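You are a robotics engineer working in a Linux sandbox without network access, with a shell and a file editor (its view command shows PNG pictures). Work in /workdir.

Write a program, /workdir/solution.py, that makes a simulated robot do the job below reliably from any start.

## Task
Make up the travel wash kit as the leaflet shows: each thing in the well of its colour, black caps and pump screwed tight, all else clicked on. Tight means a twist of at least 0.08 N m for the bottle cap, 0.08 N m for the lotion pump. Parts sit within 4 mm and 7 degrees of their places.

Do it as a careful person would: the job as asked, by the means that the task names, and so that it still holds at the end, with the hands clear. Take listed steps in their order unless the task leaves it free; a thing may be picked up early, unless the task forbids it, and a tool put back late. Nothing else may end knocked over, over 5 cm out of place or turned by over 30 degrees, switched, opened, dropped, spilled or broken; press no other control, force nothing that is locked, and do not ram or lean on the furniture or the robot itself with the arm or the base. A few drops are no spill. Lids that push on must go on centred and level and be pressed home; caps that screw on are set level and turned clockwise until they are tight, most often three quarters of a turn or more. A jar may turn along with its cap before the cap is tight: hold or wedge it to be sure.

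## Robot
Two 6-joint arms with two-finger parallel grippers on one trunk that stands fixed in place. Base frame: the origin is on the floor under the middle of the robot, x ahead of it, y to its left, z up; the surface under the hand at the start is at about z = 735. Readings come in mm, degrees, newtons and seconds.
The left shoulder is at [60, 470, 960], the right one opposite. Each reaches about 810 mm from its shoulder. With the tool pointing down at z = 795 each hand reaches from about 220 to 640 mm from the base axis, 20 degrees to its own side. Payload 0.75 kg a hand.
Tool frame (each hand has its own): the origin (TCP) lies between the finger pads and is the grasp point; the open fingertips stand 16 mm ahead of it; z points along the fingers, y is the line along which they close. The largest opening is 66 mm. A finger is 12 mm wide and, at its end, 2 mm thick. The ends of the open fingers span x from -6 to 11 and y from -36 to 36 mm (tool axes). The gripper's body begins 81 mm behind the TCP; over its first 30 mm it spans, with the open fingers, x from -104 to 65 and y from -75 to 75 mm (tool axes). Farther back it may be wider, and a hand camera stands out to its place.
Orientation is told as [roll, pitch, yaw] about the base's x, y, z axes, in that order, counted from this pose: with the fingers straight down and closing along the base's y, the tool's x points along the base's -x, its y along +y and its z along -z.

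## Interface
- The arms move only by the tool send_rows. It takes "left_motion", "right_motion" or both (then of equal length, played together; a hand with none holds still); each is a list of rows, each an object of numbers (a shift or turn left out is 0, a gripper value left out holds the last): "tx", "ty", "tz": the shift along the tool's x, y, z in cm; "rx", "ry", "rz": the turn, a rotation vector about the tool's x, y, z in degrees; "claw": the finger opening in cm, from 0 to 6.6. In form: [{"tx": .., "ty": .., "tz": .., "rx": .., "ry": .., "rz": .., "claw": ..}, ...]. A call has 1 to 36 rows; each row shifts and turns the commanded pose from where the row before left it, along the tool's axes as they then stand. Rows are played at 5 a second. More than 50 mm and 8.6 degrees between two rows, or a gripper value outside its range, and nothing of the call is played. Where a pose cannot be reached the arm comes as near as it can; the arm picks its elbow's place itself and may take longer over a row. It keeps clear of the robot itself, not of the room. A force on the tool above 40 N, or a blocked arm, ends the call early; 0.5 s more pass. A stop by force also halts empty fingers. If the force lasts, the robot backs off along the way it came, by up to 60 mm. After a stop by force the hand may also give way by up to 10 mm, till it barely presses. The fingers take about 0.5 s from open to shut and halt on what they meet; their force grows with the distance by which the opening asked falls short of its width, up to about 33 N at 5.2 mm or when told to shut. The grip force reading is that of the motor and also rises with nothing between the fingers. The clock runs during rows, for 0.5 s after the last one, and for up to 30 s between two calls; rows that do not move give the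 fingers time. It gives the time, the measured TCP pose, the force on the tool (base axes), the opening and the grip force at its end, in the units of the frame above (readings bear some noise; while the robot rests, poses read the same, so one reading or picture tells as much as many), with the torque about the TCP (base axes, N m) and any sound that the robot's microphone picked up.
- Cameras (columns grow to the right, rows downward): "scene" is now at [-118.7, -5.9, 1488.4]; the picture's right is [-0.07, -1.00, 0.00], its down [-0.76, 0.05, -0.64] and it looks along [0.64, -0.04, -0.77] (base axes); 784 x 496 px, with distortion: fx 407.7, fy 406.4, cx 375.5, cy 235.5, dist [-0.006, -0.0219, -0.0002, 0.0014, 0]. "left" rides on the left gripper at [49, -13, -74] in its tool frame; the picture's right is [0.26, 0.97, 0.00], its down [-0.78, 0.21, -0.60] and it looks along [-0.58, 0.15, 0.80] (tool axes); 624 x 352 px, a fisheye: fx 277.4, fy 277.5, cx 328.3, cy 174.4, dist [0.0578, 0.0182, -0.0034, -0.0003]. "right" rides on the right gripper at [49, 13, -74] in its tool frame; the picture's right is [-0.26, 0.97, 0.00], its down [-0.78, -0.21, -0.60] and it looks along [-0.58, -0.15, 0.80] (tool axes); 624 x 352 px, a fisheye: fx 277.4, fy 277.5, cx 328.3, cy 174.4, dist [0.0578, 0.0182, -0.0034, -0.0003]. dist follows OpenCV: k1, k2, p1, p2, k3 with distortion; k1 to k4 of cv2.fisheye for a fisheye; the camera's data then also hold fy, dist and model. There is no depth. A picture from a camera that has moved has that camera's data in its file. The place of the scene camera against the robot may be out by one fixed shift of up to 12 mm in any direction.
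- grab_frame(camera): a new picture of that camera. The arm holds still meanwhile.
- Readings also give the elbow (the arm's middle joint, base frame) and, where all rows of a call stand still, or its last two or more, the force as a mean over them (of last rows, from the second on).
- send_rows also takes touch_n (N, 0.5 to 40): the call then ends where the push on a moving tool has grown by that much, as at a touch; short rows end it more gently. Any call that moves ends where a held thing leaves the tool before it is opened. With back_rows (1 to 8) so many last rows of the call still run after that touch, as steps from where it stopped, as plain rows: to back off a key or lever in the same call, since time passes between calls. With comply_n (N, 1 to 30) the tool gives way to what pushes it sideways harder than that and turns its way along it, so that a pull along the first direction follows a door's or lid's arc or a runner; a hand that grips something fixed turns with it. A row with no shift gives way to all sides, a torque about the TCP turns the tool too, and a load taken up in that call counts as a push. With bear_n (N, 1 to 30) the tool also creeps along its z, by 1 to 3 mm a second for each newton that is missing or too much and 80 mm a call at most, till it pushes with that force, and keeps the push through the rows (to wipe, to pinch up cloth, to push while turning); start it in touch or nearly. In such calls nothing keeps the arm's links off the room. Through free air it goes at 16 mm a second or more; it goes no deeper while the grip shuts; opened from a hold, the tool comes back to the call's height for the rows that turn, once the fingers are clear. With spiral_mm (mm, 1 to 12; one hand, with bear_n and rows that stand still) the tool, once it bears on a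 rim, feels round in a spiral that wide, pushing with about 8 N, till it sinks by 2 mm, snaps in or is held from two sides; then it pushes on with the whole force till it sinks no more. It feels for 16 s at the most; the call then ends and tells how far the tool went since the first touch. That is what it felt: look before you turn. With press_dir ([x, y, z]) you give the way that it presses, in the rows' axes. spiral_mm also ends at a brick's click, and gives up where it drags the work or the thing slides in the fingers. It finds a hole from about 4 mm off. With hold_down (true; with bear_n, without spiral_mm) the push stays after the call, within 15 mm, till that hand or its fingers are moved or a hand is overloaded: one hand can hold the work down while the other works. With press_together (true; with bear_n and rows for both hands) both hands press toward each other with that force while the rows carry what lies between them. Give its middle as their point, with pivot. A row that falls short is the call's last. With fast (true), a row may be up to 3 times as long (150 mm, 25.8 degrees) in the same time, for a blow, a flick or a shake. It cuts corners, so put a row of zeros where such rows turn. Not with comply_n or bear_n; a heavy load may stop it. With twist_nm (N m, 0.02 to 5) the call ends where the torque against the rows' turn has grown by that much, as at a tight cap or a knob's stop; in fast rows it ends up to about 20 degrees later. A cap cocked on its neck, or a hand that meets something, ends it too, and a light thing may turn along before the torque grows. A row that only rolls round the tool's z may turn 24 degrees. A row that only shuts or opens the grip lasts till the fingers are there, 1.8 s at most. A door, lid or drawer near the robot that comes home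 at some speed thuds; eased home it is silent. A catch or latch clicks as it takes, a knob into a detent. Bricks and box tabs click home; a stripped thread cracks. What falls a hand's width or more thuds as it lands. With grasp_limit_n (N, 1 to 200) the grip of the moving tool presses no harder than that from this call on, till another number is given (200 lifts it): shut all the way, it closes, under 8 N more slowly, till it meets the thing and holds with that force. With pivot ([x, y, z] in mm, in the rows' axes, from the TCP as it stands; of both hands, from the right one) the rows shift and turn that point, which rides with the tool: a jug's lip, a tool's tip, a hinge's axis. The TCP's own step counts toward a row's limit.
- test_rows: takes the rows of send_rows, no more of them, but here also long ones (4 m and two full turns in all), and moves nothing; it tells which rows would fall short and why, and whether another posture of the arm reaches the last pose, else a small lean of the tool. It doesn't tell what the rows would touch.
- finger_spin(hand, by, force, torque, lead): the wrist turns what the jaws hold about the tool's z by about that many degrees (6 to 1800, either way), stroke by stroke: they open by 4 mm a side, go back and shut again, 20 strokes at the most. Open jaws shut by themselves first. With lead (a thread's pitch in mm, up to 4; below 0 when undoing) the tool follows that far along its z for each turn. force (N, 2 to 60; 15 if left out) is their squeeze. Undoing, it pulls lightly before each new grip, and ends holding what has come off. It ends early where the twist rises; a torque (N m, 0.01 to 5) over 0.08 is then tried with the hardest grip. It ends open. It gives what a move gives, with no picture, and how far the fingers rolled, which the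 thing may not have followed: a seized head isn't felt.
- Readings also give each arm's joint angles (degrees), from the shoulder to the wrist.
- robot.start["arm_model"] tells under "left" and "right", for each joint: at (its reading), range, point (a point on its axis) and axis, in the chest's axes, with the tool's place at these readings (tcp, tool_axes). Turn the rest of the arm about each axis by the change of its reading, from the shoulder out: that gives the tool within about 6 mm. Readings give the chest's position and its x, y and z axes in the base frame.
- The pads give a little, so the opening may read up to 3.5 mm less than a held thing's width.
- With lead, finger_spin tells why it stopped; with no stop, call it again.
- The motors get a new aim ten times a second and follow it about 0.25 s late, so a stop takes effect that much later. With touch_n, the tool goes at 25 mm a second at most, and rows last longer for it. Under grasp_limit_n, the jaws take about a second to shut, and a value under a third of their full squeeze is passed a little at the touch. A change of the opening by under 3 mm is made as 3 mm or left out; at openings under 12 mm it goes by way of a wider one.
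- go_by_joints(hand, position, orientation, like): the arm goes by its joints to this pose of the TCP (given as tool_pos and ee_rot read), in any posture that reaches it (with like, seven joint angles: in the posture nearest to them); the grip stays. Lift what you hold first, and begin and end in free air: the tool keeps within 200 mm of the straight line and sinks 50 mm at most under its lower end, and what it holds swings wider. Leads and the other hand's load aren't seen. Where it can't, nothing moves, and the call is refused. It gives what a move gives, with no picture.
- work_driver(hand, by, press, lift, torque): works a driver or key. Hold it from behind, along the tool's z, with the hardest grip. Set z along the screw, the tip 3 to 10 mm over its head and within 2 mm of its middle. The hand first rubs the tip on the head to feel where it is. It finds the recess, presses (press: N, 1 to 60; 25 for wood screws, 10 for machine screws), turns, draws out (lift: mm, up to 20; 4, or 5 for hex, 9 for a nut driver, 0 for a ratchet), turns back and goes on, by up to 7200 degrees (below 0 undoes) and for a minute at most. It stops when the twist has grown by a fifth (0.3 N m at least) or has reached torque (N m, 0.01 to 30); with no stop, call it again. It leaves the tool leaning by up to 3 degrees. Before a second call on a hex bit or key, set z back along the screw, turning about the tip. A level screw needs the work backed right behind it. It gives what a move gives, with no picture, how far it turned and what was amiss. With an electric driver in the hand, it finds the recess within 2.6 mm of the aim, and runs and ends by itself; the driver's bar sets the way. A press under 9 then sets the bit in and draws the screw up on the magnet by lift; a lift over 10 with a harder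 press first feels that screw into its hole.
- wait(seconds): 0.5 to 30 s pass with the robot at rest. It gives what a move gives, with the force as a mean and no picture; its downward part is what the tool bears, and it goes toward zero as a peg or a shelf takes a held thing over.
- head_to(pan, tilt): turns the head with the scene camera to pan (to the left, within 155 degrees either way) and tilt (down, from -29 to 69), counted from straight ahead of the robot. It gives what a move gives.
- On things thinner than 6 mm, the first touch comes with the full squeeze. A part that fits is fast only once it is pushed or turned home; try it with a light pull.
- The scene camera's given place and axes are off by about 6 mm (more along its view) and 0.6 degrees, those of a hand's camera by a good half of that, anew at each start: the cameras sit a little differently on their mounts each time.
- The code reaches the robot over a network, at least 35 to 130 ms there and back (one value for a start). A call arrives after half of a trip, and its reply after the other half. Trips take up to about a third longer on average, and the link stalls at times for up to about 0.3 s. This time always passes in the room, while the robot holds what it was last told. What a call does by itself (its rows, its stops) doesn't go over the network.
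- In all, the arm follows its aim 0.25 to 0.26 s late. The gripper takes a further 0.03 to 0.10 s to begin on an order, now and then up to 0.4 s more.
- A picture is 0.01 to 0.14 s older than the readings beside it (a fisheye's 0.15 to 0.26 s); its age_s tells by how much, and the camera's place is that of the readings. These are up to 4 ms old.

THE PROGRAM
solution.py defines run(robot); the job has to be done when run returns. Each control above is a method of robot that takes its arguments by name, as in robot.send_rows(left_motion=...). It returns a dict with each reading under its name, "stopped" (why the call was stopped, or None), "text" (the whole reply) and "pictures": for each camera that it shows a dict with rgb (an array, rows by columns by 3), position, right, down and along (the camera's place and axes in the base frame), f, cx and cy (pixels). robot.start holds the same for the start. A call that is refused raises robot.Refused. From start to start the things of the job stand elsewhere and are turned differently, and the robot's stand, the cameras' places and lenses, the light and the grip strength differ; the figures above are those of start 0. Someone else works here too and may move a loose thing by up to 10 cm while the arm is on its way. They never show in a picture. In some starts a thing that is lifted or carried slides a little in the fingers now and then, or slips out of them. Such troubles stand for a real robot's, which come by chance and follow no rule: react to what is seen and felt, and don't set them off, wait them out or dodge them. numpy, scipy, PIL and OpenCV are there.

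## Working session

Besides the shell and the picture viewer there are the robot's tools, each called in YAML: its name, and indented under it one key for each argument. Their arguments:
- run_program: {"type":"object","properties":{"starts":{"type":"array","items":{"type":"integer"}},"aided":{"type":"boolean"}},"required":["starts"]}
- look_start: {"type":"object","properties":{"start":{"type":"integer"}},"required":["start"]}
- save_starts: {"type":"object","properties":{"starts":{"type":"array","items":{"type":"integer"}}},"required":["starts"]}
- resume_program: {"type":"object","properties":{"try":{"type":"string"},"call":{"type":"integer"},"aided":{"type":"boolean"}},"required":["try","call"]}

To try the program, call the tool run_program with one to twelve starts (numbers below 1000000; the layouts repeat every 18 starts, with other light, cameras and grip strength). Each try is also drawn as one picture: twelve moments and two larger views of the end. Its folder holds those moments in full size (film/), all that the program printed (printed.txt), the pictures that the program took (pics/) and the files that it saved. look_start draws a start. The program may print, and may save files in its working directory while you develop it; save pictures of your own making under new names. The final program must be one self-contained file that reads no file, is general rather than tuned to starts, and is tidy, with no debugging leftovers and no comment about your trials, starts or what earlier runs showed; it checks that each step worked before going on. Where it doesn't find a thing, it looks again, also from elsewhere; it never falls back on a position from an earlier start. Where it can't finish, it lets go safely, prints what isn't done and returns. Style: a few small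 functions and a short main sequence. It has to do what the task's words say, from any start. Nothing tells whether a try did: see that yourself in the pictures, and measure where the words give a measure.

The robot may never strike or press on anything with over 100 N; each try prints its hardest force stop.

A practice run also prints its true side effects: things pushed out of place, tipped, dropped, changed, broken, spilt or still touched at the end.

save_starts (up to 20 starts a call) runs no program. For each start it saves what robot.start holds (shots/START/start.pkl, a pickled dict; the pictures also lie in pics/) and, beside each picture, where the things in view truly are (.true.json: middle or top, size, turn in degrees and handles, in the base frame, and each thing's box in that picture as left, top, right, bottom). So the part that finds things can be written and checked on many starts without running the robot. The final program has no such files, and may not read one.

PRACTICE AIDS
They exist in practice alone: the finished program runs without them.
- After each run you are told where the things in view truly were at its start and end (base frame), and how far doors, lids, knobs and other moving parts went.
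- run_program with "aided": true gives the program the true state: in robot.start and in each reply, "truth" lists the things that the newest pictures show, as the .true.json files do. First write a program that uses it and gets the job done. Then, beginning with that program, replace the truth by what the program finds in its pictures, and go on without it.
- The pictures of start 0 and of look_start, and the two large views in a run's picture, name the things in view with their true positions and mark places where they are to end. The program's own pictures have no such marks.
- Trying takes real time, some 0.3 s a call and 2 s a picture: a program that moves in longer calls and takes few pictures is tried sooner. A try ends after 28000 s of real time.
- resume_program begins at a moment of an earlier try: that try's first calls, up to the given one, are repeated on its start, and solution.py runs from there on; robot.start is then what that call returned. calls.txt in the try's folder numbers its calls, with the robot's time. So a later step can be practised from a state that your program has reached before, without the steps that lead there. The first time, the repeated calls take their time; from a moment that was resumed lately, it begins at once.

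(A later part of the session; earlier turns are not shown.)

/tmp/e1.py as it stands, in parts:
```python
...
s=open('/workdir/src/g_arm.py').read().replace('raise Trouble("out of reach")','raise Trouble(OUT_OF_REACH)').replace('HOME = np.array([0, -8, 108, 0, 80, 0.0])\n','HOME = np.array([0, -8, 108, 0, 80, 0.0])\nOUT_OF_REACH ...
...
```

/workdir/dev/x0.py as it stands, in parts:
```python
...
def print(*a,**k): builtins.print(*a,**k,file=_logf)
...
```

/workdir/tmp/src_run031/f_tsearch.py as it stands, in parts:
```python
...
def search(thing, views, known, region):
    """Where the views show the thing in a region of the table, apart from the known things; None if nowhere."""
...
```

View /workdir/tmp/m.png

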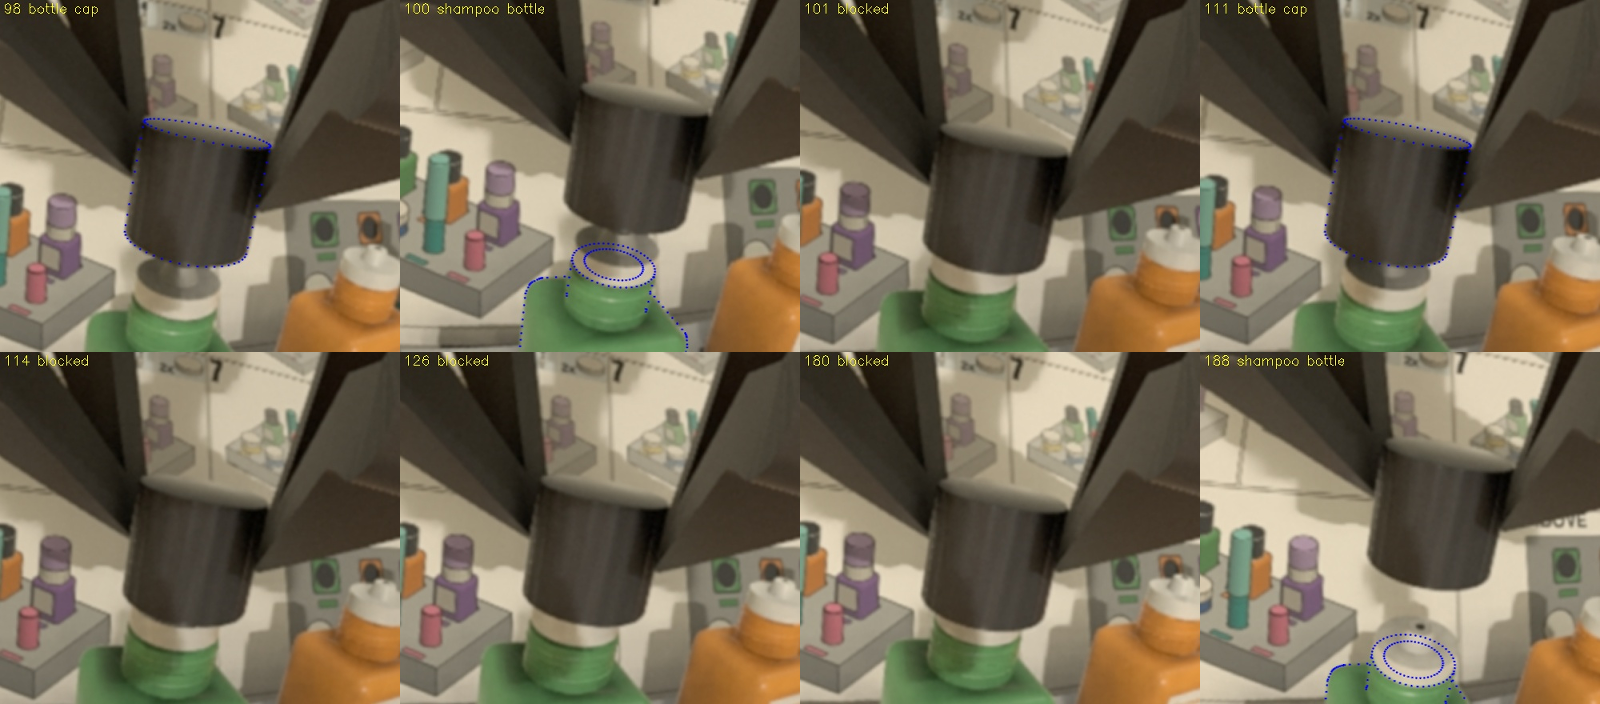

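```bash
cd /workdir && cat > dev/t3.py <<'EOF'
import sys,re,glob
import numpy as np
np.set_printoptions(precision=1,suppress=True,linewidth=200)
name=sys.argv[1]
def vec(s): return np.array(list(map(float,s.split())))
for run in sorted(sum((glob.glob('/workdir/runs/'+a) for a in sys.argv[2:]),[])):
    sec=''; on=False
    for l in open(run+'/log.txt'):
        if l.startswith('====='): sec=l; on=False
        if name not in sec: continue
        if '  plan' in l: final='True' in l; m=re.search(r'(left|right) (\d+)',l); plan=m[1][0]+m[2]; grips=0
        if 'gripped' in l and not on and final and not grips: on=True; grips=1; by=np.zeros(3); cad=np.zeros(3); mode=''; downs=[]; fails=0
        if not on: continue
        v=re.findall(r'\[([^]]*)\]',l)
        if l.strip().startswith('caddy') and not downs:
            sh,c=l.split()[-2:]
            if float(sh)>.7 and int(c)>30: cad+=vec(v[0]); mode+=f'c{c} '; fails=0
            else: fails+=1
        if l.strip().startswith('see') and fails==3: by+=vec(v[0]); mode+=f'b{l.split()[-1]} '; fails=0
        if l.strip().startswith('down'): downs.append(vec(v[1]))
        elif downs and 'TEXT' not in l:
            print(run[-3:],plan,'BLOCK' if 'blocked' in l else 'ok   ',mode,'cad',cad,'by',by,'first',downs[0],'last',downs[-1]); on=False
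EOF
python3 dev/t3.py 'bottle cap' '03[01]_*' | sort -k3,3 -k2,2 | cut -c1-150
```

```text
t89 l24 BLOCK c77 c111  cad [ 0.2 -0.2 -0.3] by [0. 0. 0.] first [ 1.  -0.2 17.3] last [ 0.9 -0.3 15. ]
109 l30 BLOCK c79 c107  cad [-0.7  5.2 -0.7] by [0. 0. 0.] first [-0.7 -0.3 17.2] last [ 0.6 -1.1 17. ]
t93 l36 BLOCK b40 c62  cad [-0.6 -0.5  0.6] by [ 0.5  0.2 -0.6] first [ 2.  -0.8 16.3] last [ 0.9  0.3 15.8]
t91 l42 BLOCK b49 c50  cad [-1.7  5.5 -0.6] by [0.8 1.  0.4] first [ 0.6 -0.6 16.9] last [ 0.4  0.1 16.7]
t99 l42 BLOCK b31 c35  cad [-0.2 -0.4 -0.1] by [0.  0.3 0.1] first [ 1.3 -0.6 17. ] last [-0.4 -0.3 16.2]
103 l48 BLOCK b17 b63  cad [0. 0. 0.] by [ 1.3 -0.6 -0.8] first [ 0.1 -0.3 17.3] last [-0.  -0.8 17.4]
103 l48 BLOCK b21 b42  cad [0. 0. 0.] by [ 2.4 -1.2 -1.1] first [ 0.5 -1.1 19.1] last [ 0.4 -1.  18.7]
105 r42 BLOCK b24 b62  cad [0. 0. 0.] by [ 1.4  1.2 -1.6] first [ 0.1  0.3 19.2] last [-0.2  0.3 19.4]
100 l24 ok    c93 c120  cad [ 0.6 -0.  -0.1] by [0. 0. 0.] first [-0.7  0.  14.4] last [ 0.7 -1.1  6.9]
102 l24 ok    c132 c159  cad [ 0.2 -0.  -0.2] by [0. 0. 0.] first [ 0.1  0.2 16.6] last [ 1.1 -1.2  6.9]
t75 l24 ok    c128 c150  cad [ 0.3 -0.2 -0.2] by [0. 0. 0.] first [-0.8  1.  13.3] last [ 0.5 -0.7  6.8]
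t77 l24 ok    c58 c69  cad [ 0.1 -0.  -0.1] by [0. 0. 0.] first [-0.2  0.  16.7] last [ 1.1 -1.   6.7]
t79 l24 ok    c133 c153  cad [ 0.3 -0.1 -0.1] by [0. 0. 0.] first [-0.1 -0.  15.3] last [ 1.2 -1.8  6.3]
t86 l24 ok    c76 c111  cad [ 0.4 -0.3 -0.1] by [0. 0. 0.] first [ 0.1 -0.2 14.4] last [ 0.8 -0.6  6.9]
t88 l24 ok    c128 c151  cad [ 0.4  0.1 -0.1] by [0. 0. 0.] first [ 0.4 -0.  16.5] last [ 1.9 -1.4  7.1]
t94 l24 ok    c46 c67  cad [ 0.6  0.1 -0.3] by [0. 0. 0.] first [ 1.  -0.3 16.8] last [ 0.5 -0.5  6.4]
t96 l24 ok    c90 c99  cad [ 0.  -0.  -0.5] by [0. 0. 0.] first [ 0.3  0.4 16.1] last [ 1.4 -1.1  6.4]
t97 l24 ok    c123 c146  cad [ 0.1  0.  -0.2] by [0. 0. 0.] first [ 0.3 -0.5 17.2] last [ 0.9 -1.6  7.5]
t77 l30 ok    c67 c98  cad [ 0.1 -0.3 -0.1] by [0. 0. 0.] first [ 0.2  0.3 15.5] last [ 1.4 -0.5  6.5]
t90 l30 ok    c87 c134  cad [ 0.7 -0.1 -0.1] by [0. 0. 0.] first [-0.1  0.3 15. ] last [ 0.6 -0.9  6.7]
t91 l30 ok    c113 c138  cad [ 0.7  1.7 -0.9] by [0. 0. 0.] first [-0.6  0.3 10.7] last [ 1.5 -2.1  6.8]
t94 l30 ok    b44 c50  cad [-0.6  0.1  0.2] by [ 0.9 -0.4 -0.2] first [-0.  -0.  16.1] last [ 0.8 -0.1  6.6]
102 l36 ok    b37 c47  cad [-1.5  1.2  0.9] by [ 1.2 -1.1 -0.8] first [ 0.6 -0.2 14.3] last [ 0.3 -0.4  7.3]
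t81 l36 ok    b28 c61  cad [ 1.3 -0.2 -0.2] by [-1.   0.3  0.2] first [-0.2  0.3 10.2] last [ 0.5 -1.2  7.3]
t86 l36 ok    b37 c58  cad [-0.3 -0.6 -0.1] by [ 0.5 -0.   0.1] first [-0.4  1.4 11.8] last [ 0.9 -1.   7.1]
t89 l36 ok    b30 c65  cad [-0.5  0.8 -0. ] by [ 0.6 -0.5 -0.1] first [-1.   0.3 16.9] last [ 1.6 -1.   6.3]
t98 l36 ok    c100 c133  cad [ 0.1 -0.6 -0.1] by [0. 0. 0.] first [-0.1  0.4 15.6] last [ 0.7 -0.7  6.7]
t99 l36 ok    c65 c117  cad [ 0.4 -0.1 -0.1] by [0. 0. 0.] first [ 0.3 -0.2 15.5] last [ 0.9 -0.8  6.6]
101 l42 ok    c70 c118  cad [-0.6  1.4 -0.5] by [0. 0. 0.] first [ 0.2 -1.1 16.4] last [ 0.6 -0.7  7.5]
109 l42 ok    b11 c36  cad [ 0.3  1.2 -0.2] by [ 0.9 -0.1  0.1] first [-0.1 -1.  16.8] last [ 0.5 -0.4  6.7]
t90 l42 ok    b30 c49  cad [-0.4  0.  -0.2] by [0.4 0.1 0.2] first [ 0.1 -0.8 16. ] last [-0.1 -0.   7.2]
t74 r18 ok    c32 c42  cad [ 0.2 -0.9  0.1] by [0. 0. 0.] first [ 0.6 -0.2 16.4] last [1.  0.8 6.3]
t98 r18 ok    c69 c75  cad [ 0.4 -0.3 -0.2] by [0. 0. 0.] first [ 0.3  0.2 16.1] last [1.5 0.4 6.8]
101 r24 ok    c37 c63  cad [ 0.  -0.8 -0.2] by [0. 0. 0.] first [ 0.3  0.2 15.8] last [1.9 0.9 6.5]
103 r24 ok    c36 c62  cad [-0.1  0.1 -0.4] by [0. 0. 0.] first [ 0.4 -0.1 15.4] last [ 1.  -0.1  6.8]
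t75 r24 ok    c51 c57  cad [0.1 0.1 0. ] by [0. 0. 0.] first [-0.   0.4 16.6] last [0.8 0.9 7.2]
100 r30 ok    c42 c64  cad [-0.6 -0.4 -0. ] by [0. 0. 0.] first [ 0.4  0.3 16.8] last [1.5 1.4 6.3]
105 r30 ok    b49 c32  cad [ 0.   0.1 -0.7] by [ 0.  -0.1  0.5] first [ 0.8  0.1 16.8] last [0.8 0.2 7.1]
t74 r30 ok    c68 c73  cad [ 0.3 -1.7 -0.1] by [0. 0. 0.] first [-0.6  1.4 14.8] last [1.3 0.5 6.6]
t79 r30 ok    c59 c66  cad [ 0.2  0.3 -0. ] by [0. 0. 0.] first [-0.1 -0.8 13. ] last [1.3 0.8 6.3]
t88 r30 ok    c42 c59  cad [ 0.4 -0.2 -0.1] by [0. 0. 0.] first [ 0.9 -0.5 17.2] last [1.3 0.5 6.8]
t93 r30 ok    c36 c50  cad [0.1 0.6 0.1] by [0. 0. 0.] first [ 0.4  0.2 14.6] last [1.6 0.7 6.7]
t96 r30 ok    c32 c59  cad [ 0.7  0.1 -0.1] by [0. 0. 0.] first [ 0.1 -0.5 15.1] last [1.  1.5 7.1]
t97 r30 ok    c46 c59  cad [ 0.2  0.1 -0. ] by [0. 0. 0.] first [-0.3 -0.8 13.9] last [ 0.2 -0.5  7.1]
```

```bash
cd /workdir && wc -l src/*.py && cat dev/build.py && diff -rq src tmp/src_run031
```

```text
   151 src/a_geometry.py
   220 src/b_view.py
    70 src/c_caddy.py
    35 src/d_hand.py
    86 src/e_solid.py
   103 src/f_things.py
   144 src/f_tsearch.py
   186 src/g_arm.py
   116 src/h_room.py
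    67 src/i_calib.py
   160 src/j_plan.py
   189 src/k_bench.py
   340 src/l_skills.py
   158 src/m_main.py
  2025 total
import glob,sys
parts=[open(f).read().rstrip('\n') for f in sorted(glob.glob('/workdir/src/*.py'))]+[open('/workdir/dev/'+f+'.py').read() for f in sys.argv[1:] if f!='final']
s='\n\n\n'.join(parts)+'\n'
if 'final' in sys.argv: s=''.join(l for l in s.splitlines(True) if '#DBG' not in l)
compile(s,'solution.py','exec'); open('/workdir/solution.py','w').write(s); print(len(s.splitlines()),'lines')
```

```bash
cd /workdir && cat src/l_skills.py
```

```text
# ---------------------------------------------------------------- taking and putting

RETRY_SHIFTS = [(0, 0), (1, 0), (-1, 0), (0.5, 0.9), (-0.5, -0.9), (2, 0), (-2, 0), (0, 0)]
TOUCH, PRESS, HARD_PRESS = 2.0, 9.0, 16.0  # N, on top of the joints' friction


def side_view(arm, tool, obstacles, sides=(45, -45, 0), load=FINGERTIP[None]):
    """Joint angles for a look from beside the way in to tool."""
    poses = np.array([shifted(tool @ pose([0, aside, -65]), up * Z) for aside in sides for up in (10, 30, 50)] + [backed(tool, 55)])
    q = backward(arm.side, poses, backward(arm.side, tool))
    room = np.minimum(hand_room(poses, 66, obstacles), clearances(poses, load[None], obstacles))
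    return q[np.argmin(posture_cost(q) + 12 * np.exp(-room / 8) + 0.4 * np.arange(len(poses)))]


def locate(bench, thing, views, prior, reach=8):
    """Brings a thing that stands free to where the views show it; the last one has to show it by itself."""
    def fit_from(T, reach, colour):
        T = fit_loose(thing, views[-1:], prior, (reach, 6), colour=colour, blockers=blockers, start=T)[0]
        return fit_loose(thing, views[-1:], prior, (4, 3, 2), blockers=blockers, start=T)

    blockers = bench.blockers(thing)
    starts = [shifted(thing.T, reach / 2 * np.array([x, y, 0])) for x, y in itertools.product((0, -1, 1), repeat=2)]
    fitted = best_fit((fit_from(T, *way) for way in ((reach, None), (reach, thing.colour), (5, None)) for T in starts), CERTAIN)
    report(views[-1], thing, prior, fitted)  #DBG
    if worth(fitted) < FOUND:
        thing.T = thing.T if thing.placed else None
        raise Trouble("it is not where it was")
    thing.T = fit_loose(thing, views, prior, (6, 4, 3, 2), blockers=blockers, start=fitted[0])[0]


def shut(thing, grip):
    grip.arm.send([{"claw": 0.0}, {}, {}], grasp_limit_n=thing.squeeze)
    show(grip.arm, "   gripped", thing.T @ grip.hand)  #DBG
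    if abs(grip.arm.width - grip.width + 1.5) > 4:
        raise Trouble("the fingers did not close on it")


def withdraw(arm, width):
    arm.ease()
    arm.send([{"claw": min(width, 66) / 10}, {}])
    arm.move(backed(arm.tool, 45), 10, rest=0)


def close_in(bench, thing, grip, over=0.0):
    """Brings the open fingers to the grip, or so far over it, looking at the thing on the way."""
    arm, prior, views, grip.arm.heard_snap = grip.arm, thing.T, [], False
    bench.clear_way(arm)
    travel(arm, side_view(arm, prior @ grip.hand, bench.obstacles()), bench.obstacles(), width=grip.opening)
    for backs in ((45,), (22, 14), (6, 0)):
        views.append(arm.look())
        locate(bench, thing, views, prior, 12 if len(views) == 1 else 8)
        if len(views) < 3:
            R = turn(Z, to_rotvec((thing.T @ inverse(prior))[:3, :3])[2]) @ (prior @ grip.hand)[:3, :3]
        tool = pose(apply(thing.T @ grip.hand, FINGERTIP) - R @ FINGERTIP + over * Z, R)
        if len(views) == 1:
            arm.move(backed(tool, 55))
        for back in backs:
            arm.glide(backed(tool, back), tool[:3, 2], 7)
    return shifted(tool, -over * Z)


class Hold:
    """A thing in the fingers of an arm, which have centred it and lined it up with their faces."""

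    def __init__(self, bench, thing, grip):
        self.bench, self.thing, self.grip, self.arm, self.taken_from = bench, thing, grip, grip.arm, thing.T
        found = inverse(grip.arm.tool) @ thing.T
        axis = unit(found[:3, 2] * [1, 0, 1])
        self.pinch = pose(FINGERTIP, np.column_stack([np.cross(Y, axis), Y, axis]))
        spin = heading(self.pinch[:3, :3].T @ found[:3, 0])
        height = apply(inverse(found), FINGERTIP)[2]
        origin = apply(found, height * Z) * [1, 0, 1] - height * axis
        self.as_taken = spun(pose(origin, self.pinch[:3, :3]), 90 * round(spin / 90) if grip.on_flats else spin)
        self.held = self.settled = self.as_taken

    @property
    def is_lost(self):
        return self.arm.width < self.grip.width / 2

    def check(self, views, spread=(0.4, 0.4, 0.6, 0.4, 0.8)):
        """Finds how the thing lies in the fingers now."""
        tool, thing, view = self.arm.tool, self.thing, views[-1]
        thing.T, pinch = tool @ self.held, tool @ self.pinch
        if self.is_lost:
            raise Trouble("it slipped out of the fingers")
        spread = (*spread, 2 if thing.square and not self.grip.on_flats else 0.3)
        stayed = self.bench.see(thing, views, tool @ self.settled, spread, pinch)
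        T, outline = thing.T, thing.outline(apply(inverse(thing.T), view.eye))[:, 0]
        slid = [nudged(pinch, (x, 0, z, 0, angle, 0)) @ inverse(self.pinch) @ held for held in (self.held, self.as_taken)
                for angle, x, z in itertools.product((0, -12, 12), (0, -5, 5), (0, -4, 4, -8, -12, -16))]
        if stayed < CERTAIN - 0.05 and self.bench.see(thing, views, T, np.maximum(spread, (2, 0, 6, 0, 5, 0)), pinch, slid, max(stayed + 0.08, FOUND)):
            moved = np.linalg.norm(view.pixels(apply(thing.T, outline)) - view.pixels(apply(T, outline)), axis=1)
            if len(views) > 1 or not stayed or np.average(moved, weights=view.sees(apply(T, outline)) + 1e-6) > 4.5:
                T, self.settled = thing.T, inverse(tool) @ thing.T
                print("      SLID")  #DBG
        elif not stayed:
            raise Trouble("it is not in the fingers as it should be")
        thing.T, self.held = T, inverse(tool) @ T

    def tool_for(self, T):
        return T @ inverse(self.held)

    @property
    def load(self):
        return apply(self.held, self.thing.shape.hull())

    def travel(self, q):
        travel(self.arm, q, self.bench.obstacles(self.thing), self.load)

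    def comes_off(self):
        """Lifts the thing a little off its base; where that comes along, both are set down again."""
        lowest, tool, before = self.thing.lowest, self.arm.tool, self.arm.look()
        self.thing.T = tool @ self.held
        points = apply(lowest.T, lowest.outline(apply(inverse(lowest.T), before.eye))[:, 0] * [0.85, 0.85, 1])
        points = points[before.sees(points) & unblocked(before, points, [self.thing, self.bench.caddy])]
        self.arm.move(shifted(tool, 0.6 * lowest.meets * Z), 4, rest=2)
        colours = [sample(view.rgb, before.pixels(points)) for view in (before, self.arm.look())]
        changed = np.abs(np.log((colours[0] + 10) / (colours[1] + 10))).max(1) > 0.25
        print("      PULL changed", changed.mean(), len(changed))  #DBG
        comes_along = changed.sum() < 0.2 * len(changed)
        if comes_along:
            self.arm.sink(lambda height: shifted(tool, height * Z), -Z, TOUCH)
        return not comes_along

    def let_go(self):
        self.thing.T, self.bench.hold = self.arm.tool @ self.held, None
        withdraw(self.arm, self.grip.opening)


def take(bench, thing, grip):
    close_in(bench, thing, grip)
    shut(thing, grip)
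    hold = bench.hold = Hold(bench, thing, grip)
    if thing.base and gap(thing.T, bench.seat(thing)) < thing.meets + 3 and not hold.comes_off():
        hold.let_go()
        thing.placed = True
        raise Trouble("it does not come off again")
    grip.arm.move(shifted(grip.arm.tool, 50 * Z), 8, rest=2)
    hold.check([grip.arm.look()], (0.7, 0.5, 0.7, 0.4, 0.8))
    hold.settled = hold.held
    return hold


def set_down(hold, goal):
    """Puts the held thing down outside the caddy."""
    arm = hold.arm
    hold.travel(backward(arm.side, shifted(hold.tool_for(goal), 35 * Z)))
    with contextlib.suppress(Trouble):
        hold.check([arm.look()])
    target = hold.tool_for(goal)
    for height in (20, 12, 6):
        arm.glide(shifted(target, height * Z), -Z)
    arm.sink(lambda height: shifted(target, height * Z), -Z, TOUCH / 2)
    hold.let_go()
    hold.thing.T = pose([*hold.thing.T[:2, 3], goal[2, 3]], goal[:3, :3])


class WayIn:
    """The way along which a held thing goes into its seat, with the tool's axes kept as they are at its beginning.

    Its gates are the heights over the seat at which the thing may land on a rim.
    """

    def __init__(self, hold, goal, shift):
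        self.hold, self.bench, self.thing, self.arm, self.views = hold, hold.bench, hold.thing, hold.arm, []
        tool = hold.tool_for(pose(self.bench.seat(self.thing)[:3, 3], turn(Z, heading((self.bench.caddy.T @ goal)[:3, 0]))))
        self.axes, self.slant = tool[:3, :3], self.arm.slant(tool)
        self.shift = self.thing.play * (shift[0] * np.cross(Z, tool[:3, 1]) + shift[1] * tool[:3, 1])
        entry, meets = self.bench.entry(self.thing), self.thing.meets
        self.gates = [entry, meets] if entry > meets + 12 else [meets]
        self.gate = self.gates[0]

    @property
    def tip(self):
        """The point of the thing that comes to the gate."""
        return max(self.thing.shape.low, -self.gate) * Z

    def tool_at(self, height):
        point = apply(self.bench.seat(self.thing), height * Z + self.tip) + np.clip(height - self.gate, 0, 16) * (self.slant - Z)
        if self.thing.shape is TUBE:  # the bristles stand out to one side
            point += self.thing.base.T[:3, 1] * BRISTLES[3] * np.clip(height / 40, 0, 1)
        return pose(point + self.shift - self.axes @ apply(self.hold.held, self.tip), self.axes)

    @property
    def height(self):
        return self.arm.height(self.tool_at)

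    def look_past(self):
        """Finds the thing and the caddy with the camera of the hand that holds it; returns whether that can be done."""
        bench, base, view = self.bench, self.thing.base, self.arm.look()
        self.hold.check([view])
        if bench.see_caddy(view, earlier=self.views) or base and bench.see_caddy_by(base.lowest, view, self.views):
            self.views.append(view)
        return view in self.views

    def look_across(self):
        """Finds the thing and the caddy with the other hand's camera, from two sides."""
        bench, thing = self.bench, self.thing
        thing.T, bench.helper, self.views = self.arm.tool @ self.hold.held, self.arm, []
        point = apply(bench.seat(thing), self.gate * Z + self.tip)
        yaws = [0.35 * heading(point - SHOULDER[arm.side]) for arm in bench.free_arms]
        for _ in range(2):
            bench.add_view(self.views, point, [turn(Z, yaw) @ (X - 0.7 * Z) for yaw in yaws], ALL_LOOKS)
            yaws = heading(point - self.views[-1].eye) + np.array([-80, 80])
        bench.clear_way()
        self.hold.check(self.views, (3, 3, 3, 1, 2))

    def look(self, across):
        if across or not self.look_past():
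            self.look_across()
        if self.thing.base:
            self.bench.see_stack(self.thing.base, self.views)
        self.bench.helper = None

    def follow(self, across):
        """Comes down through the gates that are still ahead; returns whether the thing has gone in."""
        thing, arm = self.thing, self.arm
        for self.gate in [gate for gate in self.gates if gate < self.height]:
            for heights in ((15, 9), (5.5, 3.5, 1.5)):
                self.look(across)
                if tilt(thing.T) > 2.5:
                    return False
                for height in heights:
                    arm.glide(self.tool_at(min(self.gate + height, self.height - 1)), -self.slant)
            rests = thing.rests if self.gate == thing.meets else self.gate - 7.5
            arm.sink(self.tool_at, -self.slant, TOUCH, rests - 6 * (self.gate == thing.meets))
            if self.height > max(rests + 2.5, self.gate - 5):
                return False
        if thing.fixing == "click":
            arm.sink(self.tool_at, -self.slant, PRESS, -3)
        return thing.meets - thing.rests > 3


def lower(hold, goal):
    """Lets the held thing into its seat; where it lands on a rim, it is lifted and tried again a little aside."""
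    bench, thing, arm = hold.bench, hold.thing, hold.arm
    goal, is_long = inverse(bench.caddy.T) @ goal, bench.entry(thing) > 25
    way, across = WayIn(hold, goal, (0, 0)), is_long and bool(thing.base)
    hold.travel(backward(arm.side, way.tool_at(max(bench.entry(thing) + 22, thing.meets + 30))))
    for shift in RETRY_SHIFTS:
        gone_in = way.follow(across)
        arm.ease()
        if gone_in or arm.heard_snap:
            return
        snap(arm, "blocked")  #DBG
        if thing.fixing == "click" and not is_long and way.height < thing.meets + 2 and not hold.comes_off():
            return
        height, across = max(way.height, way.gate + 20), across or is_long and way.height < way.gate + 5
        arm.move(way.tool_at(height), 6, rest=2)
        way.look(across)
        way = WayIn(hold, goal, shift)
        arm.move(way.tool_at(height), 6, rest=0)
        arm.anchor()
    raise Trouble("it does not go into its seat")


def push_home(bench, thing):
    """Sets the fingertips on a thing that has not gone in all the way, and pushes it down."""
    grip = plan_push(bench, thing)
    arm, tool = grip.arm, close_in(bench, thing, grip, 3)
    arm.send([{"claw": grip.width / 10}, {}, {}], grasp_limit_n=thing.squeeze)
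    arm.sink(lambda height: shifted(tool, height * Z), -Z, HARD_PRESS if thing.base else PRESS / 2, -thing.meets - 6)
    snap(arm, "pushed")  #DBG
    withdraw(arm, grip.opening if thing.base else grip.width)
    thing.fast = arm.heard_snap or thing.fixing == "well"


# ---------------------------------------------------------------- screwing

PITCH = 3.0
TIGHT = 0.12  # N m more than an easy stroke reads


def hold_caddy(bench, arm, tool):
    """Bears on the caddy with shut fingers."""
    on_caddy, arm.heard_snap = inverse(bench.caddy.T) @ tool, False
    bench.clear_way(arm)
    travel(arm, backward(arm.side, backed(tool, 55), backward(arm.side, tool)), bench.obstacles(), width=0)
    bench.see_caddy(arm.look())
    tool = bench.caddy.T @ on_caddy
    for back in (30, 15, 5):
        arm.glide(backed(tool, back), tool[:3, 2], 7)
    arm.sink(lambda height: shifted(tool, height * Z), -Z, PRESS * 0.7)
    bench.helper = arm


def swing(arm, T, hand, angles, sinks=0.0, **options):
    """Carries the hand, whose pose is given in the frame T, through these turns about its axis."""
    path = [arm.q]
    for angle, depth in zip(angles, np.linspace(0, sinks, len(angles))):
        path.append(backward(arm.side, shifted(spun(T, angle), -depth * Z) @ hand, path[-1]))
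    if not within_reach(np.array(path[1:])).all() or arm.follow(path[2:], **options):
        raise Trouble("the hand cannot turn it")


def stroke(arm, T, hand, angle, sinks, push=3.5):
    """Turns the hand clockwise, bearing down lightly; returns the twist that is read at the end."""
    arm.push = -push * Z
    arm.follow([arm.q], rest=0)
    swing(arm, T, hand, np.linspace(0, -angle, int(angle / 5) + 2), sinks, rest=0)
    twist = arm.reply[f"{arm.side}_moment"][2]
    show(arm, f"   stroke {angle:.0f}", shifted(spun(T, -angle), -sinks * Z) @ hand)  #DBG
    arm.ease()
    return twist


def return_stroke(bench, thing, grip, angle):
    """Lets go of the thing and brings the fingers back round it."""
    arm = grip.arm
    arm.send([{"claw": grip.opening / 10}])
    swing(arm, thing.T, backed(grip.hand, 7), np.linspace(-angle, 0, int(angle / 7) + 2), rest=2)
    bench.see(thing, [arm.look()], thing.T, (2, 2, 1, 0, 0, 0))
    arm.glide(thing.T @ grip.hand, (thing.T @ grip.hand)[:3, 2], 7)


def screw(bench, thing):
    """Turns the thing on, in short strokes toward the end of its thread, until two of them have found it tight."""
    helper, corner, grip, first, span = plan_strokes(bench, thing)
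    hold_caddy(bench, helper, corner)
    left = np.clip((thing.T - bench.seat(thing))[2, 3], 0, thing.rests) * 360 / PITCH
    thing.T = spun(pose(thing.T[:3, 3]), first)
    close_in(bench, thing, grip)
    thing.T = spun(pose(thing.T[:3, 3]), first)
    angle, tight = 30, 0
    easy = [stroke(grip.arm, thing.T, grip.hand, angle, 0, push=0)]
    while tight < 2:
        if left < -360:
            raise Trouble("it does not get tight")
        return_stroke(bench, thing, grip, angle)
        shut(thing, grip)
        angle = np.clip(left + 40, 30, span)
        sinks = np.clip(left + 60, 0, angle) * PITCH / 360
        twist = stroke(grip.arm, thing.T, grip.hand, angle, sinks)
        left, thing.T = left - angle, shifted(thing.T, -sinks * Z)
        tight += left < 100 and twist > np.median(easy) + TIGHT
        easy += [twist] * int(left > 0)
        print("      left", round(left), twist > np.median(easy) + TIGHT); tr(bench, thing.name, thing.base.name, "caddy")  #DBG
    withdraw(grip.arm, grip.opening)
    withdraw(helper, 0)
    bench.helper, thing.fast = None, True
```

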